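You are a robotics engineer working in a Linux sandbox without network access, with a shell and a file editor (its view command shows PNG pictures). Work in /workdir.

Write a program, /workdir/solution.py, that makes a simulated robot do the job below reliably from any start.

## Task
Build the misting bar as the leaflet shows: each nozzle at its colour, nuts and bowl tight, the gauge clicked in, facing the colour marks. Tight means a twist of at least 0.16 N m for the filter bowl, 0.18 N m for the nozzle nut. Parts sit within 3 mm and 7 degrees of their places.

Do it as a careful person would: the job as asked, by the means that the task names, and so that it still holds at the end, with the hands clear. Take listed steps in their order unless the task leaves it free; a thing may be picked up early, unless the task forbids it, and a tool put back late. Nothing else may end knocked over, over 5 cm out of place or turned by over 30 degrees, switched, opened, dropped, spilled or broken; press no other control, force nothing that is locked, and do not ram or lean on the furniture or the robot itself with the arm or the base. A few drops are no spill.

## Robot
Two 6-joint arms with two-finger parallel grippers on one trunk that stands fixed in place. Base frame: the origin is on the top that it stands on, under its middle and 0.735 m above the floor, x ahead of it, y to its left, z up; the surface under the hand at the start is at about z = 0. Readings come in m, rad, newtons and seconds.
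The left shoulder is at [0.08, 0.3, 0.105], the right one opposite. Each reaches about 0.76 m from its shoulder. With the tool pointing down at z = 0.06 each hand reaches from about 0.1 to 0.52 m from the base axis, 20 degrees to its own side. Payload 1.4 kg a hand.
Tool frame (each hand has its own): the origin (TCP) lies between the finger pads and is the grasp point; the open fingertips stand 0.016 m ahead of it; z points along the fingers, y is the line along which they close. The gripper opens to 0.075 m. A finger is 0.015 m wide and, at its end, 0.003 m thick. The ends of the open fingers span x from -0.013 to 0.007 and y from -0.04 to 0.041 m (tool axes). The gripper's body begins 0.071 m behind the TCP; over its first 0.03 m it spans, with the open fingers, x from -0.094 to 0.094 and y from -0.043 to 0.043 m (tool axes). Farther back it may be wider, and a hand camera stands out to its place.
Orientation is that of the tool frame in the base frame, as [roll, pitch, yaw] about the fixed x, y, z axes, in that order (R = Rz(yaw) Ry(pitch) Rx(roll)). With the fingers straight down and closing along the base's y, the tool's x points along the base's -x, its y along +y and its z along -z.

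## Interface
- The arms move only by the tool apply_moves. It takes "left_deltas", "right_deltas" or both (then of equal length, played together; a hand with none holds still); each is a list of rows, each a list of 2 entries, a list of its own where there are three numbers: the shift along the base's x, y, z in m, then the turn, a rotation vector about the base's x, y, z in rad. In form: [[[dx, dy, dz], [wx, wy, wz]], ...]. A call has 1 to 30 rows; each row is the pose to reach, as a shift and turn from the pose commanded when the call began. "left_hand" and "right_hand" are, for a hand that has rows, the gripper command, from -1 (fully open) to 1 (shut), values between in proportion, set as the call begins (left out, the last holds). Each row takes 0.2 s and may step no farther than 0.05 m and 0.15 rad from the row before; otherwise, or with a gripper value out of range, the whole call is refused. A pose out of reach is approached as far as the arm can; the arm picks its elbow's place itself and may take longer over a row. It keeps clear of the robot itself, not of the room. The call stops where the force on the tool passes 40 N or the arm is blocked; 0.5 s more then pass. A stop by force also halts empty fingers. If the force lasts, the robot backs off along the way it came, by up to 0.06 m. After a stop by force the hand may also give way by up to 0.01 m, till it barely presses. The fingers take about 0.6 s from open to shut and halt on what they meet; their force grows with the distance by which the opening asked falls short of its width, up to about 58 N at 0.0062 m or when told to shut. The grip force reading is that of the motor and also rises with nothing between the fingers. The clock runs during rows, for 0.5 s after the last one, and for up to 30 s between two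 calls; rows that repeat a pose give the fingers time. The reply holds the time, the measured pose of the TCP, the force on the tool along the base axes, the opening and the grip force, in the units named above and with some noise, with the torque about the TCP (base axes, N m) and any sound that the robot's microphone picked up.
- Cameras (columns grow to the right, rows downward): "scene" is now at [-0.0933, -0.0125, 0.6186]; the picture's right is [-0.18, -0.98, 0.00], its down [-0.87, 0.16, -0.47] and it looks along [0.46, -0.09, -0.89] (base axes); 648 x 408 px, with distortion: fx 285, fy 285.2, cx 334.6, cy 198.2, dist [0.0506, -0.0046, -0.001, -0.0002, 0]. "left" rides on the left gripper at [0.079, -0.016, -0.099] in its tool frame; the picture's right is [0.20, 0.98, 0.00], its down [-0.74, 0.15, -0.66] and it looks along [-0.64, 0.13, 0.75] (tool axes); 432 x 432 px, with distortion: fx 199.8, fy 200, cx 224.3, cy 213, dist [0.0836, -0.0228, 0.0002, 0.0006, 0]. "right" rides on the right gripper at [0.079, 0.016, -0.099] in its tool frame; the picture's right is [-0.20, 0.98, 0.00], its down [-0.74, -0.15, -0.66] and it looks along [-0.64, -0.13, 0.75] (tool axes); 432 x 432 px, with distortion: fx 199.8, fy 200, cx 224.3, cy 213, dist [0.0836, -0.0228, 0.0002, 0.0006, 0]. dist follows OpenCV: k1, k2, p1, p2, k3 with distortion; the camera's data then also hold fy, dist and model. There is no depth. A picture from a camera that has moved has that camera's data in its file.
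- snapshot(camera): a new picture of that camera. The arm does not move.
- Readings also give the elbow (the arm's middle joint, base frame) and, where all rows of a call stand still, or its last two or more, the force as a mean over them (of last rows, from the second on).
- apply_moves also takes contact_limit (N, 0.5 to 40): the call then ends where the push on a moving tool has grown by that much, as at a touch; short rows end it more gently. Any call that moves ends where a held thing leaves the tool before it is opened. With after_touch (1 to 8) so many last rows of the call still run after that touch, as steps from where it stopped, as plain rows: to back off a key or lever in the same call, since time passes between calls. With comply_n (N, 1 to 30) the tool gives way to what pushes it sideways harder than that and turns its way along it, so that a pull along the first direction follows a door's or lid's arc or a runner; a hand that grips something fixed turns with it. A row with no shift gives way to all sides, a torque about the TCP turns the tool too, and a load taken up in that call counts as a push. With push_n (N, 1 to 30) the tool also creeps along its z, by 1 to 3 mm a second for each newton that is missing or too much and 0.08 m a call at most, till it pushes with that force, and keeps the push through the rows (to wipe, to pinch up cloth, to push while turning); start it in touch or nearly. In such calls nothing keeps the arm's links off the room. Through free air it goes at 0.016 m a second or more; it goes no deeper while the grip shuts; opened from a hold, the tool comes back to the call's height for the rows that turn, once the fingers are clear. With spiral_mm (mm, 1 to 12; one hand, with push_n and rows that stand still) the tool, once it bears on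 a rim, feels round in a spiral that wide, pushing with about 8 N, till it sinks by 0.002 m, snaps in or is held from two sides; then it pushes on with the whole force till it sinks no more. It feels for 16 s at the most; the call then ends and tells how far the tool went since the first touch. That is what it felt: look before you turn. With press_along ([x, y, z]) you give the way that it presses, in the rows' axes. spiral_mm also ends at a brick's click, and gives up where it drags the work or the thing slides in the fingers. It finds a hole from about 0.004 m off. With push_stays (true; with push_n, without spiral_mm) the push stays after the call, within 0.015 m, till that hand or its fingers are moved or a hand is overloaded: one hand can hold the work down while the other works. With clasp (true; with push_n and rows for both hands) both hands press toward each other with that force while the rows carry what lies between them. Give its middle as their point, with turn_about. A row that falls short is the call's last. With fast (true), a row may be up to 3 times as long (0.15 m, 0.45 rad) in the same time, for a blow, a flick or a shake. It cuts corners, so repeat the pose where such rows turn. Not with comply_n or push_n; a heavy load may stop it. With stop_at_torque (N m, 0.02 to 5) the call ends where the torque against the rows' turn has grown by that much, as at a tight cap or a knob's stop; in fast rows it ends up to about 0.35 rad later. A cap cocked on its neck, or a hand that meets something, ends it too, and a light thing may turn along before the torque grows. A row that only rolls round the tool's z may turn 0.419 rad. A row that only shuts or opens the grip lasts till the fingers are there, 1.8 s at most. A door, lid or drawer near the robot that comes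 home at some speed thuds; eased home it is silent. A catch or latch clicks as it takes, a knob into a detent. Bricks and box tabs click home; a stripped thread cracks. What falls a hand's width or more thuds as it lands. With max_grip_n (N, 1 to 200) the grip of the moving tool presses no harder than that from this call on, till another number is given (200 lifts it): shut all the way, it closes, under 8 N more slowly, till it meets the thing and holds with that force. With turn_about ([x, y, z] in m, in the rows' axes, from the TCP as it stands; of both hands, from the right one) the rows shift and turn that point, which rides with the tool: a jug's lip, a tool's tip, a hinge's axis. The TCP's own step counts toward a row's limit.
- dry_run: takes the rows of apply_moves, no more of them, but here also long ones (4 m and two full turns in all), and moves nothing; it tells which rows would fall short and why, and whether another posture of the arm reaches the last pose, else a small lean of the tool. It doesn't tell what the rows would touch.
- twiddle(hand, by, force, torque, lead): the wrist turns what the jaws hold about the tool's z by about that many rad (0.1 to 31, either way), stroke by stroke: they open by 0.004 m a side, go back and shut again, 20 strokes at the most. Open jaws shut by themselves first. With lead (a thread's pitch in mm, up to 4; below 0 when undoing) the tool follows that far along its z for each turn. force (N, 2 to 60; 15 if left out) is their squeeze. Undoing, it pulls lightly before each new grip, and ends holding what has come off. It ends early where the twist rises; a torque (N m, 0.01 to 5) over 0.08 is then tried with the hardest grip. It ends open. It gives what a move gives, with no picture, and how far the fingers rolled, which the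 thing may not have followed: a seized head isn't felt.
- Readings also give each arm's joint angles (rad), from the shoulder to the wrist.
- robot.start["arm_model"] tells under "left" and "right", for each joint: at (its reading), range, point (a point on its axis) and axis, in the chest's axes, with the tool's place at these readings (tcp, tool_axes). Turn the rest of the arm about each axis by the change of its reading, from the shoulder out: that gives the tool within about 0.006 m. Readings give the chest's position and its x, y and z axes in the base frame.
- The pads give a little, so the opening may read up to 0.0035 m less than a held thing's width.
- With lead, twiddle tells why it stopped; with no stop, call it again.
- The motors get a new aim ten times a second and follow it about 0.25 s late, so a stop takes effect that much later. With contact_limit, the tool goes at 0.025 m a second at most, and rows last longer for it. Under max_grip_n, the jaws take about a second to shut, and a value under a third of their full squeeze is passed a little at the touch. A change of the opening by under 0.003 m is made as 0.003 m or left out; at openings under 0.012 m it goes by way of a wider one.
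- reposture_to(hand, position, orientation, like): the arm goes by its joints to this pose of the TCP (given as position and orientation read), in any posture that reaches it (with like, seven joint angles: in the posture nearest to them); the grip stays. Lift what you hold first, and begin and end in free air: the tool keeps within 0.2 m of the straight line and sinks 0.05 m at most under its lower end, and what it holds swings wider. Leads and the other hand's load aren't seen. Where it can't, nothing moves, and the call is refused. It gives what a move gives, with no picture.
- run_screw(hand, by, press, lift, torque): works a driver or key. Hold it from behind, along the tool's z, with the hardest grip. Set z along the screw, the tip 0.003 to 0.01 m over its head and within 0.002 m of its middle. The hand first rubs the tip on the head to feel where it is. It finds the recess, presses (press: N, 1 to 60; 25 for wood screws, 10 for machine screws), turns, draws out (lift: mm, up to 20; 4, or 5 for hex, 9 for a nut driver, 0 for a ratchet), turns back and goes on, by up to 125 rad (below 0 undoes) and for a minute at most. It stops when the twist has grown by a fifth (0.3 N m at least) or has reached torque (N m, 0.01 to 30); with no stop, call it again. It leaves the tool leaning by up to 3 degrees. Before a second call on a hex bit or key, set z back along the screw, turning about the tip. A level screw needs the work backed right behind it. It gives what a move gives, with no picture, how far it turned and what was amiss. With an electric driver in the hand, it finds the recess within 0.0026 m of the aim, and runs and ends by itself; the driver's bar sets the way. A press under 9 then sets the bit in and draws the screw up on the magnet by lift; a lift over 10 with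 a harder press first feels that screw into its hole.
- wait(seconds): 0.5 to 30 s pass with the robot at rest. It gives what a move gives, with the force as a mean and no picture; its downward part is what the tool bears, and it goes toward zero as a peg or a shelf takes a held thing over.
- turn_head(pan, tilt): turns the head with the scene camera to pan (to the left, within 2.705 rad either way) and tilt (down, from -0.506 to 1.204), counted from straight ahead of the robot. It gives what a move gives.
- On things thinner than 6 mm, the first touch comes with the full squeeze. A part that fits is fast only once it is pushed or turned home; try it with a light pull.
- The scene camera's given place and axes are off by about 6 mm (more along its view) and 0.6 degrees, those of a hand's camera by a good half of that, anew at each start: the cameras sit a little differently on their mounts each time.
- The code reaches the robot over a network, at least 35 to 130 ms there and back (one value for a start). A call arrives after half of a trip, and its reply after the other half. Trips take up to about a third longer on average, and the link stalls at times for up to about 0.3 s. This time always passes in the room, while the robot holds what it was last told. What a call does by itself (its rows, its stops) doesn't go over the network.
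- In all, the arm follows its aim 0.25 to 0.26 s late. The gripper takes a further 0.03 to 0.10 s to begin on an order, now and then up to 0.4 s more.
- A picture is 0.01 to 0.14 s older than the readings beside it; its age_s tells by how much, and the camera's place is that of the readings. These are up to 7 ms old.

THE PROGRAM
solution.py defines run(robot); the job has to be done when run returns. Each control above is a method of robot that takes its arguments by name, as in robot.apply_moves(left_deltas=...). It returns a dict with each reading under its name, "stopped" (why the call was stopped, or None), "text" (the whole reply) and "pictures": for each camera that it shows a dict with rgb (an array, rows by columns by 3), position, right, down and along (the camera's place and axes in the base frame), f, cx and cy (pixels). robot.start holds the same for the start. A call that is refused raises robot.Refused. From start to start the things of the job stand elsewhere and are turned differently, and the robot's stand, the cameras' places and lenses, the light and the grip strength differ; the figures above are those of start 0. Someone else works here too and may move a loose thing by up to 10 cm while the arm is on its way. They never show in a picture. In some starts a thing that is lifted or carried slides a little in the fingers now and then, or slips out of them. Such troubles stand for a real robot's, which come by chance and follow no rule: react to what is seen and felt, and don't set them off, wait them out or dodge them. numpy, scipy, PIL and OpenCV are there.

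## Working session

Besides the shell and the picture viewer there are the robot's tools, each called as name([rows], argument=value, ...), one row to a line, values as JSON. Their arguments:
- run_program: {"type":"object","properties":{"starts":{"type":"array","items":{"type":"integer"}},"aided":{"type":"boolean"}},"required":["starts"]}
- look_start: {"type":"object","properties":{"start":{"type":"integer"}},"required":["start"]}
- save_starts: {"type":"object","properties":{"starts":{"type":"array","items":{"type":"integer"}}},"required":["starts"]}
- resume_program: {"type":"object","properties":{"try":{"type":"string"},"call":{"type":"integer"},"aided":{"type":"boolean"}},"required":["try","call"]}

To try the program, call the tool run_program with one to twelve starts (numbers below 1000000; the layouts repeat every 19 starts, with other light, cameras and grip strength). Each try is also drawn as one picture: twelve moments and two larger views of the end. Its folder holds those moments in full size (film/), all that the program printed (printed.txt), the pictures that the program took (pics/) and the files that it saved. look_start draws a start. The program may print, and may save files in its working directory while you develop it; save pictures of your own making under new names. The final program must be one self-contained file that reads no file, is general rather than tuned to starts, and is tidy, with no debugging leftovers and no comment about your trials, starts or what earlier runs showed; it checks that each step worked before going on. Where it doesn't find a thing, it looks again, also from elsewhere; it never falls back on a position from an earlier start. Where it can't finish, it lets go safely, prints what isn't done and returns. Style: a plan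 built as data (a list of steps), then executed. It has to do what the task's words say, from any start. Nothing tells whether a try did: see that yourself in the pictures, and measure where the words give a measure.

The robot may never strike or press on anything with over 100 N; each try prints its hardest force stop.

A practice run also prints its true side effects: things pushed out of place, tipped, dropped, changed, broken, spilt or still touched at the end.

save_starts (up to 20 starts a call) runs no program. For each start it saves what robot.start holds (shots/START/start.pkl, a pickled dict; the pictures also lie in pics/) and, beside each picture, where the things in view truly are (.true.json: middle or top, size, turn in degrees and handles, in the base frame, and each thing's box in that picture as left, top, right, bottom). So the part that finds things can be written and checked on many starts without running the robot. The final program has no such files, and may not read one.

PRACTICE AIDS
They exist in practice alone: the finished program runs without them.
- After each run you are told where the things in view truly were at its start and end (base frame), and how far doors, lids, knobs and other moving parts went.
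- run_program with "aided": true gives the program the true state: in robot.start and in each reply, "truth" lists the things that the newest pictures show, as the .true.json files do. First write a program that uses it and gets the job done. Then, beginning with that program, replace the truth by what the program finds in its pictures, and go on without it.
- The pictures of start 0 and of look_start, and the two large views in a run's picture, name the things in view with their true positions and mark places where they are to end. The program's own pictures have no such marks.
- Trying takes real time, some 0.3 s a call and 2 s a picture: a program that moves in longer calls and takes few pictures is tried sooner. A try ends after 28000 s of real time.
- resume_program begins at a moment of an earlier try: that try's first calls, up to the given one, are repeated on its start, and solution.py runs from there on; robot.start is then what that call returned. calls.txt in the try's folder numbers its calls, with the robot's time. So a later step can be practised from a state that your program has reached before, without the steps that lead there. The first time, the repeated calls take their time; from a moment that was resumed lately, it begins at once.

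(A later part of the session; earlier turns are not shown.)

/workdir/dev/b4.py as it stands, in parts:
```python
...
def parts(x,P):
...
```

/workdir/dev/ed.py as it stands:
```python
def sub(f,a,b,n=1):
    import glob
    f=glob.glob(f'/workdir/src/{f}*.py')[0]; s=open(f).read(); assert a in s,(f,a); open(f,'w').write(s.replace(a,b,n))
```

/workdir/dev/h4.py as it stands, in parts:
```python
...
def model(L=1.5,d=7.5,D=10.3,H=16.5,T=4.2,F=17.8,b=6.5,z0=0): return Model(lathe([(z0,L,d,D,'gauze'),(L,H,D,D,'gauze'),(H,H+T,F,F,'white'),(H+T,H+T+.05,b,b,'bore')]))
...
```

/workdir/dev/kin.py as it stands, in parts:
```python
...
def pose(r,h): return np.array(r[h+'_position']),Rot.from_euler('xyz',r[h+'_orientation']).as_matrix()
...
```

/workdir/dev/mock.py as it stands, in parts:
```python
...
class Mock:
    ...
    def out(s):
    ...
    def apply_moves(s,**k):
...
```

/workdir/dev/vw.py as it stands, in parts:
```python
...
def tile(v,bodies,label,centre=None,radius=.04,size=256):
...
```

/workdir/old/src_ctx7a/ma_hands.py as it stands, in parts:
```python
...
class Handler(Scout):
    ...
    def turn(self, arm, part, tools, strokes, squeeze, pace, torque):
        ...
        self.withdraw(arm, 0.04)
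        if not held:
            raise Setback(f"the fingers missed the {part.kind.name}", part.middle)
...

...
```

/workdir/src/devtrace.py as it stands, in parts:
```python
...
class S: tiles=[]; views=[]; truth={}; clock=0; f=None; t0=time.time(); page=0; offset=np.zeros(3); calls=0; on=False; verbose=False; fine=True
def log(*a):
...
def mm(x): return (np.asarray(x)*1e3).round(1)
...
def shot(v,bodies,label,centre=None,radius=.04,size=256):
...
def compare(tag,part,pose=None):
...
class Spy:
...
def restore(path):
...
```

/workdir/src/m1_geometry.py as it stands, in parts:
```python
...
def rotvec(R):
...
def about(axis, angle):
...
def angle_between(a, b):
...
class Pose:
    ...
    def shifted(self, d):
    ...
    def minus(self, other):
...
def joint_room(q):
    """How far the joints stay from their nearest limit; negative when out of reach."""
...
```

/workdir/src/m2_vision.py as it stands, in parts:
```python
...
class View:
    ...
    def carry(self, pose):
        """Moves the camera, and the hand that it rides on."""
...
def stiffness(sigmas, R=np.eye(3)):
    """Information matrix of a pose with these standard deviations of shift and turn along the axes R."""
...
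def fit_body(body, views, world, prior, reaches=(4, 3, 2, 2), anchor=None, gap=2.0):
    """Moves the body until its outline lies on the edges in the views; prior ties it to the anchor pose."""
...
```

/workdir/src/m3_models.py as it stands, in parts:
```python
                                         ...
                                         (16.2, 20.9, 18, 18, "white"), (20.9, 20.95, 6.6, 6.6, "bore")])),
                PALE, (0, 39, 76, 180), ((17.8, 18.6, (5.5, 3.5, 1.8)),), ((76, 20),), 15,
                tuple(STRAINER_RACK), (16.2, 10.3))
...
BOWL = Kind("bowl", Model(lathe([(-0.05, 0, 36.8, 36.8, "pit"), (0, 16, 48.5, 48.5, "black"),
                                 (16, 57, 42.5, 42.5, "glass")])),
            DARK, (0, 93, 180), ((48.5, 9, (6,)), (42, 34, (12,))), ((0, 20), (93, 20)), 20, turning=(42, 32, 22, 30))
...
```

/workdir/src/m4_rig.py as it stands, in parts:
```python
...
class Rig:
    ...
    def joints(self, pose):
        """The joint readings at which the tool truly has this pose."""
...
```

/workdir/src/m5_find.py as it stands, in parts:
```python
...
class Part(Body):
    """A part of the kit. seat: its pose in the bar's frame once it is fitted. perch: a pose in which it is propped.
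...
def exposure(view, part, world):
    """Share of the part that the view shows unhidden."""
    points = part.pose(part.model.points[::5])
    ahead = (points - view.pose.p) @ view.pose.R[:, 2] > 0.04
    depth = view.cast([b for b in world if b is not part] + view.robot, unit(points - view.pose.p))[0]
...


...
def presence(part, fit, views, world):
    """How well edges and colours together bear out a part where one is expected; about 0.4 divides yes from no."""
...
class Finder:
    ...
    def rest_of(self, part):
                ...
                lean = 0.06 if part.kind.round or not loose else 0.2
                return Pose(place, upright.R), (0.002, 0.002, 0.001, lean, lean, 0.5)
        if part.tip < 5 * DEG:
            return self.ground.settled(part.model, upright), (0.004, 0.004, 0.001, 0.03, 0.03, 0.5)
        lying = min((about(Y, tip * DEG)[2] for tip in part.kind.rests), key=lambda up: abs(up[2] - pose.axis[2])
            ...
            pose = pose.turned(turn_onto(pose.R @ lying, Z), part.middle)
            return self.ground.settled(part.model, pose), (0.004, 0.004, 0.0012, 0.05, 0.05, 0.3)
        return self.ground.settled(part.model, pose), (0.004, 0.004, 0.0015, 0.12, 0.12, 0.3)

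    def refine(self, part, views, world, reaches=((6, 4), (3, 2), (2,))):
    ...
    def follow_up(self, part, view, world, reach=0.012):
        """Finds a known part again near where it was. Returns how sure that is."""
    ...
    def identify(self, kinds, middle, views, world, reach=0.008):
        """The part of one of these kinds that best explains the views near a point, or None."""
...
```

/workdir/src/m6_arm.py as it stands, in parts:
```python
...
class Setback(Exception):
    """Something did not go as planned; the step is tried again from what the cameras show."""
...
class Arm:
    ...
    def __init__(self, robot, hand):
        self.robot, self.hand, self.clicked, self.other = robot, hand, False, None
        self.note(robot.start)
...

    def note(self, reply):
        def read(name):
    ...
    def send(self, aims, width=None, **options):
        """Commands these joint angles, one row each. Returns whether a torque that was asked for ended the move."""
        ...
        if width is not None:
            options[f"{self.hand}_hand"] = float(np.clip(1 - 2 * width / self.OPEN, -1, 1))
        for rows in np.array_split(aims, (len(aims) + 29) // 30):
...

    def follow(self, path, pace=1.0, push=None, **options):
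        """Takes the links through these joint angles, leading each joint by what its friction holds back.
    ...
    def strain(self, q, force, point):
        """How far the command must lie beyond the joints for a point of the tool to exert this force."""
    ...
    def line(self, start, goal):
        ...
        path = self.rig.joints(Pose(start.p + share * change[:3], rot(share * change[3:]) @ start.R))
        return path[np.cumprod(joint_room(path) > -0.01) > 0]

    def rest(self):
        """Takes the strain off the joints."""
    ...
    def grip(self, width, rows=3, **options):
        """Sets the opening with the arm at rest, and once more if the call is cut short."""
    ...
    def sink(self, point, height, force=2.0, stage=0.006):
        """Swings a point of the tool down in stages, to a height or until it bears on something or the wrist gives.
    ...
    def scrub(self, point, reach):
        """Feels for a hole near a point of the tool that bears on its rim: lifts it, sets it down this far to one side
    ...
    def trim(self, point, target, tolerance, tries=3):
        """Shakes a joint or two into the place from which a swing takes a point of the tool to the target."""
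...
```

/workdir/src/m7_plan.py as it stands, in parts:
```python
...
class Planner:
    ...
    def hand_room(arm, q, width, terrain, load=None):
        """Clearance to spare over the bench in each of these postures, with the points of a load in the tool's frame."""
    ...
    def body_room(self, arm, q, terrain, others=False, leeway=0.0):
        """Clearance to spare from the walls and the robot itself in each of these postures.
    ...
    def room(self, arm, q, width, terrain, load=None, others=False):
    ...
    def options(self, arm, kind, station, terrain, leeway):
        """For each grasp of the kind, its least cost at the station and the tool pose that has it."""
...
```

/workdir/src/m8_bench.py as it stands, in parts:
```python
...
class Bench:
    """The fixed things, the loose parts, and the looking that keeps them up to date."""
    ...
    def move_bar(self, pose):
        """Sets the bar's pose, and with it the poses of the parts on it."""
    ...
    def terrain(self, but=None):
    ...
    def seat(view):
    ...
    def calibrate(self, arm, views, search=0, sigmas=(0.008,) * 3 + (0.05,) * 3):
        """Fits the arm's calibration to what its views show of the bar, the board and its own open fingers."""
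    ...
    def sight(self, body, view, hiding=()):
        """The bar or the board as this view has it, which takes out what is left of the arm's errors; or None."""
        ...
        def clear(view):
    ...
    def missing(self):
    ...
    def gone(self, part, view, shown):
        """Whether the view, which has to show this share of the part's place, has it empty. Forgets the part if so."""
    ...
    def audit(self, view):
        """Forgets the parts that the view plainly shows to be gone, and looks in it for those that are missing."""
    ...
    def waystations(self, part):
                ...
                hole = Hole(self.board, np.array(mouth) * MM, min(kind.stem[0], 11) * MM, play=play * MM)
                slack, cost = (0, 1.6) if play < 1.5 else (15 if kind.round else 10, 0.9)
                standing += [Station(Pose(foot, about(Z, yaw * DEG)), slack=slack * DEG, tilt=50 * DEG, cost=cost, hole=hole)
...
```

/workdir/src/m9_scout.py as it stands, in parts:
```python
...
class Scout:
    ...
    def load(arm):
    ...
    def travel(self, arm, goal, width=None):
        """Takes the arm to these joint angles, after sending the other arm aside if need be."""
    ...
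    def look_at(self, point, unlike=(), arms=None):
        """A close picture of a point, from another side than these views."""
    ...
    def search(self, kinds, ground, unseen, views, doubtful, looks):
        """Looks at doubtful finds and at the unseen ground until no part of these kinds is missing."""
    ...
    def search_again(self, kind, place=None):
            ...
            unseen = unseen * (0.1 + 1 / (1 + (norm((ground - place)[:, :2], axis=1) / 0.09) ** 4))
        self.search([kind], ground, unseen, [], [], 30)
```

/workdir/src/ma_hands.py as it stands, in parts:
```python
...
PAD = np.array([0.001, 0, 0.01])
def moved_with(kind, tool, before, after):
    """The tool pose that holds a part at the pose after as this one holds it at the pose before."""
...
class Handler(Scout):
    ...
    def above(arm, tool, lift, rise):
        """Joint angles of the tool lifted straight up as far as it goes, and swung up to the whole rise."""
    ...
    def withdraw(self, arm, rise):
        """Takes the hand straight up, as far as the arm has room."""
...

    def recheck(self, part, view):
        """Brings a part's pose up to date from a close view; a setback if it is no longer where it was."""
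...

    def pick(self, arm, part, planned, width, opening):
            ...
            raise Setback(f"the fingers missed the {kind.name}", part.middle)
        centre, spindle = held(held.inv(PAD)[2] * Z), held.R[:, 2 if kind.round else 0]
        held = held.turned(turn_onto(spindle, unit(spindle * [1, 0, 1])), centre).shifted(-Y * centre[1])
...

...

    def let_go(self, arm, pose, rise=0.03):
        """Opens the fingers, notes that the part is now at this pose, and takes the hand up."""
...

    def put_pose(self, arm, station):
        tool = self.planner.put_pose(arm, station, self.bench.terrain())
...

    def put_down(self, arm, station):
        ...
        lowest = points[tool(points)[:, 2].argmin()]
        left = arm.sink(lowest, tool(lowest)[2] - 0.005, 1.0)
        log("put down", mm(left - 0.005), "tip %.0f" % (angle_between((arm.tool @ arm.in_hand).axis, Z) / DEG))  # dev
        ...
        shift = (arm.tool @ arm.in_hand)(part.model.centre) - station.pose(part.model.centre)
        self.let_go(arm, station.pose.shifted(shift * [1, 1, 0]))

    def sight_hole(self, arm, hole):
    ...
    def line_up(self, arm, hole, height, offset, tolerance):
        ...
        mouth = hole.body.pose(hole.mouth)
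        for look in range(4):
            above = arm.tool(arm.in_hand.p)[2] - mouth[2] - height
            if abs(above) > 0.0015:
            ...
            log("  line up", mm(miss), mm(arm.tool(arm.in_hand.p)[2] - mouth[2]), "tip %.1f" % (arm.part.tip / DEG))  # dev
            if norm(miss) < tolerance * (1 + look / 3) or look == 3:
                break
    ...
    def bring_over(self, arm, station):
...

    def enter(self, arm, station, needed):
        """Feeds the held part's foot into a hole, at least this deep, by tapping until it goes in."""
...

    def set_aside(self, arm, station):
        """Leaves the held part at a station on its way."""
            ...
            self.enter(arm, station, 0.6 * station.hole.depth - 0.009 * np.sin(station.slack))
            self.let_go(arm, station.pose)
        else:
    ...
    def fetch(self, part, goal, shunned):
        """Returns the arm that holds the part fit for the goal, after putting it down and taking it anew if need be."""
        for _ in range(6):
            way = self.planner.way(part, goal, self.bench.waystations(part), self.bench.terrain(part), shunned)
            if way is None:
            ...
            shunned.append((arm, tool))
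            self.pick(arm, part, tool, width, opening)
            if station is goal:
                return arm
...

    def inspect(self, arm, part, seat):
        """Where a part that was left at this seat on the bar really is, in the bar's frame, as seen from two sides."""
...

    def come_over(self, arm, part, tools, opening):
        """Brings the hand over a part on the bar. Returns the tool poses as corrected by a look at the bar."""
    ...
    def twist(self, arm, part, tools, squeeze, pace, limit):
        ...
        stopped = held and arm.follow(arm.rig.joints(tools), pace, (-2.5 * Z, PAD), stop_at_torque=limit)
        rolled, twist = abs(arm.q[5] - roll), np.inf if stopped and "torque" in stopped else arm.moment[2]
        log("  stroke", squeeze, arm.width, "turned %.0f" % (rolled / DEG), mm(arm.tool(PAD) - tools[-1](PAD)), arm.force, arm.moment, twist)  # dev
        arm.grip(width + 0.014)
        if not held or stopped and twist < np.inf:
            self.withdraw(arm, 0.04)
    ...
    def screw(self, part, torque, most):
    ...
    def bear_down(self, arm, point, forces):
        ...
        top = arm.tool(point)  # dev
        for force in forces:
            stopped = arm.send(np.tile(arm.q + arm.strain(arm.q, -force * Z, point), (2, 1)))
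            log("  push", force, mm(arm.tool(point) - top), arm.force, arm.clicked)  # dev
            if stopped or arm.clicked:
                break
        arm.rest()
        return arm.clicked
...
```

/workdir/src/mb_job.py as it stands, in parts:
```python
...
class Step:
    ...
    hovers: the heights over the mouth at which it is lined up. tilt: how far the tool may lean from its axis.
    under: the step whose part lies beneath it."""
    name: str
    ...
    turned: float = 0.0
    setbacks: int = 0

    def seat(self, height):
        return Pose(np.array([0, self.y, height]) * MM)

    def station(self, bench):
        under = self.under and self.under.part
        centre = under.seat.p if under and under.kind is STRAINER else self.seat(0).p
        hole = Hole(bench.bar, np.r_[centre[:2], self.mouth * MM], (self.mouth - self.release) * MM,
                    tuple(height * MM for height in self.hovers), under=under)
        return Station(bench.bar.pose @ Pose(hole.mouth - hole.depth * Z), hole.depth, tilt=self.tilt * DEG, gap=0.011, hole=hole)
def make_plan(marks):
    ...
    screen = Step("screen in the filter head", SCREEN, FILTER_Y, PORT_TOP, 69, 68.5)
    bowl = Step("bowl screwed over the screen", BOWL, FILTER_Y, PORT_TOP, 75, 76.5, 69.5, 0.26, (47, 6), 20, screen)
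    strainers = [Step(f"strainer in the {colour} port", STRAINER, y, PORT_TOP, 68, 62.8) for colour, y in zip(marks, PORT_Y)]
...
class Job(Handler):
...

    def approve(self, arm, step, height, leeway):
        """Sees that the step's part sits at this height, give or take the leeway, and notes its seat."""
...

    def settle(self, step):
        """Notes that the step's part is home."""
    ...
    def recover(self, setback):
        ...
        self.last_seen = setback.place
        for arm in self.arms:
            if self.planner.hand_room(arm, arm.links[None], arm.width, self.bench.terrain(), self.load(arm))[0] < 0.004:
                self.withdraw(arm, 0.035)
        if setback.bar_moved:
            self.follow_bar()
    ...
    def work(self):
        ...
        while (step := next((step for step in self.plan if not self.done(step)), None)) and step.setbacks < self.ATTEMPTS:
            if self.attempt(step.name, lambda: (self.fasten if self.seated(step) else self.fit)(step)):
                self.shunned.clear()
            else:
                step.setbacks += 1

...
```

```bash
cd /workdir; sed -n '/^PALETTE/,/^COLOURS/p' src/m2_vision.py; sed -n '/^class View/,$p' src/m2_vision.py
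```

```text
PALETTE = {
    "wood": (170, 141, 104), "table": (125, 146, 135), "rack": (140, 110, 80), "hole": (42, 31, 21),
    "plate": (112, 112, 112), "pipe": (175, 175, 177), "bore": (63, 63, 63), "black": (48, 48, 49),
    "pit": (16, 16, 16), "red": (175, 62, 58), "yellow": (195, 162, 44), "green": (62, 135, 76),
    "blue": (60, 102, 178), "orange": (210, 118, 58), "seal": (135, 60, 48), "white": (222, 222, 215),
    "gauze": (92, 88, 82), "mesh": (175, 175, 178), "band": (215, 210, 197), "glass": (142, 152, 156),
    "brass": (125, 85, 20), "finger": (62, 62, 60), "unknown": (128, 128, 128),
}
MATERIAL = {name: i for i, name in enumerate(PALETTE)}
COLOURS = np.array(list(PALETTE.values()), float)
class View:
    """One picture, white balanced, with its camera's pose and the robot's parts that show in it."""

    def __init__(self, picture, gains=1.0):
        self.image = picture["rgb"].astype(np.float32) * np.float32(gains)
        self.focal = np.array([picture["f"], picture.get("fy", picture["f"])])
        self.centre = np.array([picture["cx"], picture["cy"]])
        self.distortion = np.array(picture.get("dist", np.zeros(5)), float)
        axes = np.array([picture["right"], picture["down"], picture["along"]]).T
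        self.pose = Pose(picture["position"], Rotation.from_matrix(axes).as_matrix())
        self.robot = []
        self.arm = self.links = self.number = None

    def carry(self, pose):
        """Moves the camera, and the hand that it rides on."""
        self.robot[0].pose = pose @ self.pose.inv @ self.robot[0].pose
        self.pose = pose

    def _bend(self, n):
        k1, k2, p1, p2 = self.distortion[:4]
        x, y = n[..., 0], n[..., 1]
        r = np.minimum(x * x + y * y, 3.0)
        g = 1 + k1 * r + k2 * r * r
        return np.stack([x * g + 2 * p1 * x * y + p2 * (r + 2 * x * x),
                         y * g + p1 * (r + 2 * y * y) + 2 * p2 * x * y], -1)

    def pixel(self, points):
        local = (points - self.pose.p) @ self.pose.R
        return self._bend(local[..., :2] / np.maximum(local[..., 2:], 1e-4)) * self.focal + self.centre

    def ray(self, uv):
        seen = (np.asarray(uv, float) - self.centre) / self.focal
        n = seen.copy()
        for _ in range(4):
            n += seen - self._bend(n)
        return unit(np.concatenate([n, np.ones_like(n[..., :1])], -1) @ self.pose.R.T)

    def at_height(self, uv, z):
        ray = self.ray(uv)
        return self.pose.p + ray * ((z - self.pose.p[2]) / np.minimum(ray[..., 2:], -1e-3))

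    def inside(self, uv, margin):
        return (uv > margin).all(-1) & (uv < np.array(self.image.shape[1::-1]) - 1 - margin).all(-1)

    def sample(self, uv):
        uv = uv.astype(np.float32)
        return cv2.remap(self.image, uv[..., 0], uv[..., 1], cv2.INTER_LINEAR, borderMode=cv2.BORDER_REPLICATE)

    def cast(self, bodies, rays):
        """Distance, body, piece, material and normal of what each ray meets; the table lies under all."""
        depth = np.where(rays[:, 2] < -0.05, self.pose.p[2] / np.maximum(-rays[:, 2], 0.05), 9.0)
        material = np.where(depth < 1.2, MATERIAL["table"], MATERIAL["unknown"])
        who, piece, normal = np.full(len(rays), -1), np.full(len(rays), -1), np.tile(Z, (len(rays), 1))
        for j, body in enumerate(bodies):
            v, R = body.pose.p - self.pose.p, body.pose.R
            if v @ v > body.model.radius**2 and not (rays @ v > np.sqrt(v @ v - body.model.radius**2)).any():
                continue
            t, k, n = body.model.cast(-v @ R, rays @ R)
            hit = t < depth
            depth[hit], who[hit], piece[hit], normal[hit] = t[hit], j, k[hit], n[hit] @ R.T
            material[hit] = body.model.material[k[hit]]
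        return depth, who, piece, material, normal

    def outline(self, body, world, gap=3.0):
        piece, points, tangents = body.model.edges(body.pose.inv(self.pose.p), gap / self.focal[0])
        keep = self.inside(self.pixel(body.pose(points)), 5)
        piece, points, tangents = piece[keep], points[keep], tangents[keep]
        place = body.pose(points)
        uv = self.pixel(place)
        normals = unit(self.pixel(place + 1e-4 * tangents @ body.pose.R.T) - uv) @ [[0, 1], [-1, 0]]
        bodies = [body] + [b for b in world + self.robot if b is not body]
        rays = self.ray(np.concatenate([uv + e * normals for e in (-0.15, 0.15, -1.2, 1.2)]))
        depth, who, hit, material, N = (x.reshape(4, len(uv), *x.shape[1:]) for x in self.cast(bodies, rays))
        far = norm(place - self.pose.p, axis=1)
        slack = 0.004 + 0.01 * far
        own = ((who[:2] == 0) & (hit[:2] == piece) & (abs(depth[:2] - far) < slack)).any(0)
        sharp = (material[0] != material[1]) | ((N[0] * N[1]).sum(1) < 0.5)
        low, high = shaded(material[2], N[2]), shaded(material[3], N[3])
        foreign = ((material == MATERIAL["unknown"]) | (material == MATERIAL["finger"]) & (who != 0)).any(0)
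        telling = (norm(low - high, axis=1) > 22) & ~foreign & (material[:2] == material[2:]).all(0)
        if body.shadowed:
            telling |= (who[0] != who[1]) & (who[:2] == who[2:]).all(0) & (np.maximum(low.mean(1), high.mean(1)) > 70)
        keep = own & sharp & telling & (depth[:2].min(0) > far - slack)
        return Outline(points[keep], normals[keep], low[keep], high[keep], piece[keep])

    def seek(self, body, outline, reach):
        """Where the picture shows each edge sample within reach pixels, and how surely."""
        if not len(outline.points):
            return np.zeros((0, 2)), np.zeros(0)
        uv, n = self.pixel(body.pose(outline.points)), outline.normals
        steps = np.arange(-reach - 2, reach + 2.01, 0.5)
        line, across = uv[:, None] + steps[:, None] * n[:, None], n[:, None] @ [[0, 1], [-1, 0]]
        profile = (self.sample(line) + self.sample(line + across) + self.sample(line - across)) / 3
        match = tint_match if body.shadowed else edge_match
        rise, score = match(profile[:, :-4], profile[:, 4:], outline.low[:, None], outline.high[:, None])
        steps = steps[2:-2]
        peak = np.zeros(rise.shape, bool)
        peak[:, 2:-2] = (rise[:, 2:-2] >= rise[:, 1:-3]) & (rise[:, 2:-2] >= rise[:, 3:-1])
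        score = score * peak * np.exp(-0.7 * (steps / reach) ** 2)
        row, i = np.arange(len(uv)), np.clip(score.argmax(1), 2, len(steps) - 3)
        before, top, after = rise[row, i - 2], rise[row, i], rise[row, i + 2]
        at = steps[i] + np.clip(0.5 * (after - before) / np.maximum(2 * top - before - after, 1e-3), -0.5, 0.5)
        return uv + at[:, None] * n, np.clip(score[row, i] / 0.3, 0, 1) * np.clip(top / 15, 0, 1)

    def best_shift(self, body, world, reach):
        """The shift in pixels that lays the body's outline best on the picture, and the outline's middle."""
        o = self.outline(body, world)
        if len(o.points) < 10:
            return np.zeros(2), self.centre
        contrast = norm(muted(o.high - o.low), axis=1) * (0.3 + 0.7 * (np.arange(len(o.points)) * 0.618 % 1))
        i = np.argsort(-contrast)[:300]
        uv, n = self.pixel(body.pose(o.points[i])), o.normals[i]
        steps = np.arange(-reach, reach + 1, 2)
        shifts = np.stack(np.meshgrid(steps, steps), -1).reshape(-1, 1, 2)
        score = edge_match(self.sample(shifts + uv - 2 * n), self.sample(shifts + uv + 2 * n), o.low[i], o.high[i])[1]
        score = score.mean(1) * np.exp(-0.1 * (shifts[:, 0] ** 2).sum(1) / reach**2)
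        return shifts[score.argmax(), 0], uv.mean(0)


# ---------------------------------------------------------------- fitting models to pictures

@dataclass
class Fit:
    """Share of the outline that the pictures bear out, its sample count and the pose's information matrix."""
    quality: float
    count: int
    information: np.ndarray


def stiffness(sigmas, R=np.eye(3)):
    """Information matrix of a pose with these standard deviations of shift and turn along the axes R."""
    T = np.kron(np.eye(2), R)
    return T @ np.diag(np.array(sigmas, float) ** -2) @ T.T


def fit_body(body, views, world, prior, reaches=(4, 3, 2, 2), anchor=None, gap=2.0):
    """Moves the body until its outline lies on the edges in the views; prior ties it to the anchor pose."""
    anchor = anchor or body.pose
    for reach in reaches:
        outlines = [view.outline(body, world, gap) for view in views]
        found = [view.seek(body, o, reach) for view, o in zip(views, outlines)]
        sure = np.concatenate([w for _, w in found])
        for step in range(4):
            miss, J = [], []
            for view, o, (seen, _) in zip(views, outlines, found):
                place = body.pose(o.points)
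                uv = view.pixel(place)
                slope = np.stack([((view.pixel(place + 1e-5 * e) - uv) * o.normals).sum(1) for e in (X, Y, Z)], 1)
                miss.append(((seen - uv) * o.normals).sum(1))
                J.append(np.c_[slope, np.cross(place - body.pose.p, slope)] / 1e-5)
            miss, J = np.concatenate(miss), np.concatenate(J)
            scale = max(reach / (3 + step), 0.5)
            weight = sure / (1 + (miss / scale) ** 2) ** 2 / (2 * scale) ** 2
            information = J.T @ (J * weight[:, None])
            pull = J.T @ (weight * miss) + prior @ anchor.minus(body.pose)
            body.pose = body.pose.nudged(np.linalg.solve(information + prior, pull))
    return Fit((sure * (abs(miss) < 1)).sum() / max(len(miss), 1), len(miss), information)


def fit_camera(view, body, world, search=0, sigmas=(0.008,) * 3 + (0.05,) * 3):
    """Moves the view's camera until the body's outline lies on the picture."""
    if search:
        shift, middle = view.best_shift(body, world, search)
        view.carry(view.pose.turned(turn_onto(view.ray(middle + shift), view.ray(middle)), view.pose.p))
    lever = np.eye(6)
    lever[:3, 3:] = np.cross(np.eye(3), view.pose.p - body.pose.p).T
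    copy = Body(body.model, body.pose)
    fit = fit_body(copy, [view], [b for b in world if b is not body], lever.T @ stiffness(sigmas) @ lever,
                   (12, 8, 6, 4, 3, 2) if search else (4, 3, 2), gap=3.0)
    view.carry(body.pose @ copy.pose.inv @ view.pose)
    back = np.linalg.inv(lever)
    return Fit(fit.quality, fit.count, back.T @ fit.information @ back)
```

```bash
cd /workdir; python3 - <<'E'
import sys,re; sys.path.insert(0,'dev')
from ed import sub
f='src/ma_hands.py'; s=open(f).read()
s=re.sub(r'self\.check\(arm, (.*)\)\n',r'\1\n',s); s=re.sub(r' *self\.check\(arm\)\n','',s)
def block(s,start,end,new):
    i=s.index(start); j=s.index(end,i) if end else len(s); return s[:i]+new+s[j:]
s=block(s,'    def recheck(','        centre, spindle = held','''    def approach(self, arm, part, tool, opening):
        """Brings the hand over the part and its pose up to date. Returns the tool pose that takes it as planned,
        or None if it has moved too far for that."""
        bench, before, middle, perch = self.bench, part.pose, part.middle, part.perch
        self.travel(arm, self.above(arm, tool, 0.02, 0.035)[0], opening)
        view, world = bench.look(arm), bench.world(part)
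        bench.calibrate(arm, [view], sigmas=(0.002,) * 3 + (0.008,) * 3)
        if bench.finder.follow_up(part, view, world) < 1.2:
            shot(view, [part], f"doubt {part.sure:.2f}", part.middle)  # dev
            again = bench.finder.identify([part.kind], middle, [view], world, 0.02)
            if again and again.sure > part.sure:
                part.pose, part.sure, part.perch = again.pose, again.sure, None
        shot(view, [part], f"recheck {part.sure:.2f}", part.middle)  # dev
        compare(f"recheck {part.sure:.2f}", part)  # dev
        if part.sure < 0.7:
            part.pose, part.perch = before, perch
            fit = bench.finder.refine(part, [view], world)
            if presence(part, fit, [view], world) < 0.45 or norm(part.middle - middle) > 0.005:
                bench.parts.remove(part)
        bench.audit(view)
        if part not in bench.parts:
            raise Setback(f"the {part.kind.name} is not where it was", middle)
        turn = angle_between(part.pose.axis, before.axis) if part.kind.round else norm(part.pose.minus(before)[3:])
        tool = moved_with(part.kind, tool, before, part.pose)
        if norm(part.middle - middle) < 0.014 and turn < 14 * DEG and joint_room(arm.rig.joints(tool)) > 0.02:
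            return tool
        log("!!! has moved")  # dev
        return None

    def pick(self, arm, part, tool, width, opening):
        """Takes the part with the tool at this pose, as corrected by a last look, and lifts it."""
        bench, kind, before = self.bench, part.kind, part.pose
        way = self.above(arm, tool, 0.02, 0.03)
        if min(self.planner.hand_room(arm, way, opening, bench.terrain(part)).min(),
               self.planner.body_room(arm, way, bench.terrain(part), leeway=1.0).min()) < -0.005:
            raise Setback(f"there is no room for the fingers at the {kind.name}")
        arm.follow(way[:max(len(way) - 2, 1)], 0.2)
        view = bench.look(arm)
        fit = bench.finder.refine(part, [view], bench.world(part), ((4, 3), (2, 2)))
        shot(view, [part], f"last {fit.quality:.2f} {fit.count}", part.middle)  # dev
        compare(f"last {fit.quality:.2f}", part)  # dev
        if fit.quality < 0.4:
            part.pose = before
        tool = moved_with(kind, tool, before, part.pose)
        arm.trim(PAD, tool(PAD), 0.0011, 2)
        left = arm.sink(PAD, tool(PAD)[2])
        log("pick at", mm(arm.tool(PAD) - tool(PAD)), (rotvec(arm.tool.R @ tool.R.T) / DEG).round(1))  # dev
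        held = arm.tool.inv @ part.pose
        if left < 0.0045:
            arm.grip(0, 4, max_grip_n=kind.squeeze)
        log("gripped", arm.width, width)  # dev
        if not -0.004 < arm.width - width < 0.003:
            arm.grip(opening)
            self.withdraw(arm, 0.03)
            raise Setback(f"the fingers missed the {kind.name}", part.middle)
''')
s=block(s,'    def let_go(','    def put_pose','''    def let_go(self, arm, part, pose, rise=0.03):
        """Opens the fingers, notes that the part is now at this pose, and takes the hand up."""
        arm.part, part.pose = None, pose
        self.bench.parts.append(part)
        arm.grip(min(arm.width + 0.013, arm.OPEN))
        self.withdraw(arm, rise)

''')
s=s.replace('self.let_go(arm, station.pose.shifted(','self.let_go(arm, part, station.pose.shifted(').replace('self.let_go(arm, station.pose)','self.let_go(arm, arm.part, station.pose)')
s=s.replace('''left = arm.sink(lowest, tool(lowest)[2] - 0.005, 1.0)''','''left = arm.sink(lowest, tool(lowest)[2] - 0.005, 1.0, 0.004)''')
s=s.replace('for look in range(4):\n            above','for look in range(3):\n            above').replace('or look == 3:','or look == 2:')
s=block(s,'    def enter(','    def set_aside','''    def feed(self, arm, hole, mouth, needed):
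        """Lowers the held part's foot into a hole, feeling for it if it meets the rim. Returns whether it is in."""
        foot, reach, caught = arm.in_hand.p, max(hole.depth + 0.001, needed + 0.0015), False
        for _ in range(3):
            sunk = reach - arm.sink(foot, mouth[2] - reach, 2.0, 0.0045)
            log("  sunk", mm(sunk), mm(arm.tool(foot) - mouth), "bearing %.1f" % arm.bearing, caught)  # dev
            if sunk > needed - 0.0035 * caught:
                return True
            caught = S.scrub(arm, foot) if hole.play < 0.0015 else False  # dev
            if not caught:  # dev
                break  # dev
            continue  # dev
            caught = hole.play < 0.0015 and arm.scrub(foot, 0.0028)
            if not caught:
                break
        return False

    def enter(self, arm, station, needed):
        """Feeds the held part's foot into a hole, at least this deep."""
        hole = station.hole
        self.bring_over(arm, station)
        for height in hole.hovers[:-1]:
            self.line_up(arm, hole, height, np.zeros(3), 0.0015)
        for tap in range(5):
            offset = about(Z, 2.1 * tap) @ X * 0.002 * (tap > 1)
            mouth = self.line_up(arm, hole, hole.hovers[-1], offset, 0.8 * hole.play)
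            log("  tap", tap)  # dev
            if self.feed(arm, hole, mouth, needed):
                self.sight_hole(arm, hole)  # dev
                return
            view, mouth = self.sight_hole(arm, hole)
            foot = arm.tool(arm.in_hand.p)
            along = (foot - view.pose.p) * (mouth[2] - foot[2]) / (foot - view.pose.p)[2]
            log("  touch", mm(foot - mouth), mm(along))  # dev
            if norm(along) < 0.005 and len(hole.hovers) == 1 and station.filling:
                arm.in_hand = arm.as_gripped = arm.in_hand.shifted(along @ arm.tool.R)
        self.withdraw(arm, hole.hovers[0] + 0.01)
        raise Setback(f"the {arm.part.kind.name} does not go in")

''')
s=s.replace('hole.play < 0.0015 else','station.filling else').replace('caught = hole.play < 0.0015 and','caught = station.filling and').replace('def feed(self, arm, hole, mouth, needed)','def feed(self, arm, station, mouth, needed)').replace('self.feed(arm, hole,','self.feed(arm, station,').replace('max(hole.depth + 0.001, needed + 0.0015)','max(station.hole.depth + 0.001, needed + 0.0015)')
s=s.replace('for _ in range(6):\n            way = self.planner.way','for _ in range(8):\n            way = self.planner.way')
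s=s.replace('''            self.pick(arm, part, tool, width, opening)
            if station is goal:''','''            tool = self.approach(arm, part, tool, opening)
            if tool is None:
                shunned.pop()
                continue
            self.pick(arm, part, tool, width, opening)
            if station is goal:''')
s=block(s,'    def inspect(','    def come_over','''    def locate(self, part, place, views, leaning):
        """Fits a part to the views, at or above this place on the bar, and also leaning there if asked.
        Returns how well the views bear it out."""
        world, fits = self.bench.world(), []
        starts = [(place.shifted(rise * Z), 10 * rise) for rise in (0, 0.004, 0.009)]
        starts += [(place.turned(about(about(Z, way) @ X, 16 * DEG), place.p).shifted(0.003 * Z), 0.15)
                   for way in np.arange(6) * np.pi / 3 if leaning]
        for part.pose, doubt in starts:
            fit = fit_body(part, views, world, stiffness((0.0015, 0.0015, 0.004, 0.06, 0.06, 0.2)), (5, 3, 2, 2), gap=1.5)
            fits.append((presence(part, fit, views, world) - doubt, part.pose))
        quality, part.pose = max(fits, key=lambda f: f[0])
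        return quality

    def inspect(self, arm, part, seat, leeway):
        """Looks at a part that should be at this seat on the bar, and from other sides while in doubt.
        Returns how well the pictures bear it out, and whether it sits right, give or take the leeway in height."""
        bench, place, taken, views, verdict = self.bench, self.bench.bar.pose @ seat, [], [], None
        for look in range(3):
            part.pose = place
            view = bench.look(arm) if arm and not look else self.look_at(part.middle, taken, arm and [arm])
            taken += [view] * bool(view)
            seen = view and bench.sight(bench.bar, view)
            if seen and norm(seen.pose(seat.p) - place.p) < 0.006:
                view.carry(bench.bar.pose @ seen.pose.inv @ view.pose)
                views.append(view)
            if views:
                quality, off = self.locate(part, place, views, len(views) > 1), part.pose.minus(place)
                verdict = quality, (norm(off[:2]) < 0.0025 and abs(off[2]) < leeway
                                    and norm(off[3:5] if part.kind.round else off[3:]) < 6.5 * DEG)
                shot(views[-1], [part], f"inspect {quality:.2f}", part.middle)  # dev
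                compare(f"inspect {len(views)} {quality:.2f} {mm(off[:3])} {verdict[1]}", part)  # dev
                if verdict[1] and quality > 0.5 or len(views) > 1 and quality < 0.1:
                    break
        if verdict is None:
            raise Setback("the bar has moved", bar_moved=True)
        return verdict

''')
s=s.replace('''        rolled, twist = abs(arm.q[5] - roll), np.inf if stopped and "torque" in stopped else arm.moment[2]''','''        rolled, twist = abs(arm.q[5] - roll), np.inf if stopped else arm.moment[2]''').replace('if not held or stopped and twist < np.inf:','if not held:')
s=s.replace('''        for force in forces:
            stopped = arm.send(np.tile(arm.q + arm.strain(arm.q, -force * Z, point), (2, 1)))
            log("  push", force, mm(arm.tool(point) - top), arm.force, arm.clicked)  # dev
            if stopped or arm.clicked:
                break
        arm.rest()''','''        try:
            for force in itertools.takewhile(lambda _: not arm.clicked, forces):
                arm.send(np.tile(arm.q + arm.strain(arm.q, -force * Z, point), (2, 1)))
                log("  push", force, mm(arm.tool(point) - top), arm.force, arm.clicked)  # dev
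        except Setback as setback:
            print(setback)
        arm.rest()''')
open(f,'w').write(s)

f='src/mb_job.py'; s=open(f).read()
s=block(s,'    def approve(','    def settle','''    def approve(self, arm, step, height, leeway, trust=0.25):
        """Sees that the step's part sits at this height, give or take the leeway. Returns whether it is there at all.

        trust: how little the pictures need to bear it out."""
        bench, part, wanted = self.bench, step.part, step.seat(height)
        quality, right = self.inspect(arm, part, wanted, leeway)
        if quality < trust:
            bench.parts.remove(part)
        elif quality > 0.42 and not right:
            part.seat, part.perch = None, part.pose
        else:
            part.seat = wanted.shifted(np.clip((bench.bar.pose.inv @ part.pose).p - wanted.p, -0.0006, 0.0006) * [1, 1, 0])
        bench.move_bar(bench.bar.pose)
        if part.perch:
            raise Setback(f"the {step.kind.name} does not sit right", part.middle)
        return quality >= trust

    def confirm(self, arm, step, height, leeway):
        if not self.approve(arm, step, height, leeway):
            raise Setback(f"the {step.kind.name} is not in its place", step.part.middle)

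    def adopt(self, step):
        """Looks whether a part that went missing during this step has come to rest at its seat."""
        step.part = Part(step.kind.model, self.bench.bar.pose @ step.seat(step.rest), kind=step.kind)
        self.bench.parts.append(step.part)
        try:
            return self.approve(None, step, step.rest, step.leeway, 0.45)
        finally:
            if not (step.part.seat or step.part.perch) and step.part in self.bench.parts:
                self.bench.parts.remove(step.part)

    def fit(self, step):
        """Brings a part to its seat."""
        if step.reached and step.kind in self.bench.missing() and self.adopt(step):
            return
        bench, goal, part = self.bench, step.station(self.bench), self.loose_part(step)
        arm = self.fetch(part, goal, self.shunned)
        step.reached = True
        self.enter(arm, goal, np.clip(goal.hole.depth - 0.0007, 0.0032, 0.005))
        clicked = step.kind is GAUGE and self.push_in(arm, goal.pose)
        step.part, step.turned, part.seat, part.fast = part, 0.0, step.seat(step.rest), clicked
        self.let_go(arm, part, bench.bar.pose @ part.seat, 0.035)
        if clicked:
            self.settle(step)
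        else:
            self.confirm(arm, step, step.rest, step.leeway)

    def fasten(self, step):
        """Screws or presses a part home."""
        if step.troubled:
            self.confirm(None, step, (step.rest + step.home) / 2, step.leeway + 0.003)
        if step.torque:
            arm, turned = self.screw(step.part, step.torque, 1.5 * self.THREAD)
            if turned is None:
                raise Setback(f"the {step.kind.name} does not come tight", step.part.middle)
            step.turned += turned
            if step.turned < self.THREAD / 2:
                self.confirm(arm, step, step.home, 0.005)
        else:
            self.press(step.part)
        self.settle(step)

''')
s=s.replace('''    setbacks: int = 0

''','''    setbacks: int = 0
    reached: bool = False
    troubled: bool = False

    @property
    def leeway(self):
        """How much higher or lower than expected the part may rest."""
        return 0.008 if self.home else 0.0025

''')
s=s.replace('''    under: the step whose part lies beneath it."""''','''    under: the step whose part lies beneath it. The other fields tell how the work on it has gone."""''')
s=s.replace('''            if self.attempt(step.name, lambda: (self.fasten if self.seated(step) else self.fit)(step)):
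                self.shunned.clear()
            else:
                step.setbacks += 1''','''            step.troubled = not self.attempt(step.name, lambda: (self.fasten if self.seated(step) else self.fit)(step))
            step.setbacks += step.troubled
            if not step.troubled:
                self.shunned.clear()''')
s=s.replace('''        for arm in self.arms:
            if self.planner.hand_room''','''        for arm in self.arms:
            if arm.shut and not arm.part:
                arm.grip(min(arm.width + 0.014, arm.OPEN))
            if self.planner.hand_room''')
s=s.replace('FILTER_Y, PORT_TOP, 75, 76.5,','FILTER_Y, PORT_TOP, 76, 76.5,')
open(f,'w').write(s)
sub('m6','''self.robot, self.hand, self.clicked, self.other = robot, hand, False, None''','''self.robot, self.hand, self.other, self.clicked, self.shut = robot, hand, None, False, False''')
sub('m6','''            options[f"{self.hand}_hand"] = float(np.clip(1 - 2 * width / self.OPEN, -1, 1))''','''            options[f"{self.hand}_hand"], self.shut = float(np.clip(1 - 2 * width / self.OPEN, -1, 1)), width == 0''')
sub('m6','''        return path[np.cumprod(joint_room(path) > -0.01) > 0]''','''        room = joint_room(path)
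        return path[np.cumprod(room > np.clip(room[0] - 0.005, -0.06, -0.01)) > 0]''')
sub('m5','''    points = part.pose(part.model.points[::5])
''','''    points = part.model.points[::5]
    points = part.pose(points[points[:, 2] >= part.kind.stem[0] * MM - 1e-6] if part.tip < 25 * DEG else points)
''')
sub('m5','''    """Share of the part that the view shows unhidden."""''','''    """Share of the part that the view shows unhidden, leaving out a stem that may stand in a hole."""''')
sub('m5','(0.002, 0.002, 0.001, lean, lean, 0.5)','(0.002, 0.002, 0.0015, lean, lean, 0.5)')
sub('m5','(0.004, 0.004, 0.001, 0.03, 0.03, 0.5)','(0.004, 0.004, 0.0015, 0.03, 0.03, 0.5)')
sub('m5','(0.004, 0.004, 0.0012, 0.05, 0.05, 0.3)','(0.004, 0.004, 0.0018, 0.05, 0.05, 0.3)')
sub('m5','(0.004, 0.004, 0.0015, 0.12, 0.12, 0.3)','(0.004, 0.004, 0.002, 0.12, 0.12, 0.3)')
sub('m3','''(16, 57, 42.5, 42.5, "glass")''','''(16, 57, 42.5, 42.5, "glass"), (57, 60, 42.5, 37, "glass")''')
sub('m3','((76, 20),), 15,','((76, 20),), 22,')
sub('m8','(15 if kind.round else 10, 0.9)','(22.5 if kind.round else 10, 0.9)')
sub('m9','self.search([kind], ground, unseen, [], [], 30)','self.search([kind], ground, unseen, [], [], 20)')
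E
sed -i 's/22.5 if kind.round/20 if kind.round/' src/m8_bench.py
cat > dev/harness.py <<'E'
import os; os.environ['OMP_NUM_THREADS']='1'; os.environ['OPENBLAS_NUM_THREADS']='1'
import sys,json,shutil
cfg=json.load(open('/workdir/dev/cfg.json'))
sys.path.insert(0,'/workdir/src')
from mb_job import *
import traceback
class Cap(BaseException): pass
def spiral(arm,foot):
    z=arm.tool(foot); r=arm.note(arm.robot.apply_moves(**{f'{arm.hand}_deltas':[[[0,0,0],[0,0,0]]]*2},push_n=4,spiral_mm=4,press_along=[0,0,-1]))
    for a in (arm,arm.other): a.note(r); a.aim,a.aim_known=a.q,False
    log('   spiral',mm(arm.tool(foot)-z),arm.force); return arm.tool(foot)[2]-z[2]<-.0014
def run(robot):
    cv2.setNumThreads(1); spy=Spy(robot); n=os.getcwd().split('start')[-1].split('_')[0]
    S.scrub=spiral if n in cfg.get('spiral',[]) else (lambda arm,foot:arm.scrub(foot,.0028))
    exec(cfg.get('patch',{}).get(n,''),globals())
    old=Job.attempt; olook=Bench.look
    def look(s,arm):
        if S.clock>cfg.get('cap',2600): raise Cap()
        return olook(s,arm)
    Bench.look=look
    try:
        if cfg.get('resume'):
            job=restore('/workdir/runs/'+cfg['resume'])
        else:
            job=Job(spy); job.prepare()
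        only=cfg.get('only',{}).get(n,cfg.get('all'))
        if only:
            full=getattr(job,'full',job.plan); job.full=full; job.plan=[full[i] for i in only]
        job.work(); job.finish()
    except Cap: print('CAP')
    except Exception:
        log(traceback.format_exc()); print(traceback.format_exc()[-200:])
    log('undone',[s.name for s in job.plan if not job.done(s)])
    pickle.dump(S.rec,open('rec.pkl','wb'))
E
cp dev/harness.py solution.py; time python3 dev/mock3.py 2 2>&1 | tail -20; cat dev/r2.py | head -30
```

```text
gauge clicked in, facing the marks: the gauge cannot be put there as it is held
gauge clicked in, facing the marks: the gauge does not click in
gauge clicked in, facing the marks: the gauge does not click in
gauge clicked in, facing the marks: the gauge does not click in
gauge clicked in, facing the marks: the gauge does not click in
gauge clicked in, facing the marks: the gauge does not click in
gauge clicked in, facing the marks: the gauge does not click in
gauge clicked in, facing the marks: the gauge does not click in
gauge clicked in, facing the marks: the gauge does not click in
gauge clicked in, facing the marks: the gauge does not click in
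Not done: gauge clicked in, facing the marks
mock ok
# offline: inspect statistics, positives and negatives
import sys,re; sys.path.insert(0,'/workdir/dev'); from r1 import *
PLAN=make_plan(MARKS)
def sight(v):
    seen=Body(BAR,v.bar); world=[b for b in v.fix+v.parts if b is not v.barb]
    prior=prior_about(v.tool.p,v.bar.p,(0.002,0.002,0.001,0.003,0.003,0.005),np.eye(3)); fit=fit_body(seen,[v],world,prior,(6,4,3,2),gap=3.); return seen,fit
def insp(kind,seat,views,world,sh,bar):
    fits=[]
    for rise in (0,.004,.009):
        part=Part(kind.model,bar@seat.shifted(rise*Z),kind=kind,shadowed=sh); f=fit_body(part,views,world,stiffness((0.0015,0.0015,0.004,0.06,0.06,0.2)),(5,3,2,2),gap=1.5)
        fits.append((f.quality-10*rise,part,f.count))
    return max(fits,key=lambda f:f[0])
if __name__=='__main__':
  T=[]
  for run,call,q,name,pos,rest in cases(sys.argv[1],'inspect'):
    C=calls(run); V=[getview(run,c) for c in (C[C.index(call)-1],call)]; v=V[1]; sq=[]
    for w in V: s,f=sight(w); w.carry(w.bar@s.pose.inv@w.pose); sq.append(f.quality)
    P=[p for p in v.parts if p.kind.name==name]; part=min(P,key=lambda p:norm(p.middle-pos)); world=v.fix+[p for p in v.parts if p is not part]; seat=v.bar.inv@part.pose; txt=''
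    for sh in (False,True):
        Q,p,n=insp(part.kind,seat,V,world,sh,v.bar); o=(v.bar.inv@p.pose).minus(seat); txt+=f'| {Q:.2f} n{n} {mm(o[:3])} {norm(o[3:5])/DEG:.0f}d e{err(v,p):.1f} '
    neg=[]
    if part.kind is STRAINER or 'nozzle' in name or part.kind is NUT:
        for y in PORT_Y:
            s2=Pose([0,y*MM,seat.p[2]])
            if abs(y*MM-seat.p[1])<.07 and all(norm((p.middle-(v.bar@s2).p)[:2])>.02 for p in v.parts): neg.append([round(insp(part.kind,s2,V,world+[part],sh,v.bar)[0],2) for sh in (False,True)])
    print(run[1:],call,name[:8],'sight',np.round(sq,2),txt,'mean %.2f'%judge(p,V,world)[1],'neg',np.array(neg).tolist())
    if Q<.55 or norm(o[3:5])>4*DEG: T+=[tile(w,[p],f'{run[1:]} {call} {Q:.2f}',p.middle,.035,200) for w in V]
  sheet(T[:24],8)
real	1m9.534s
user	1m8.439s
sys	0m0.992s
```

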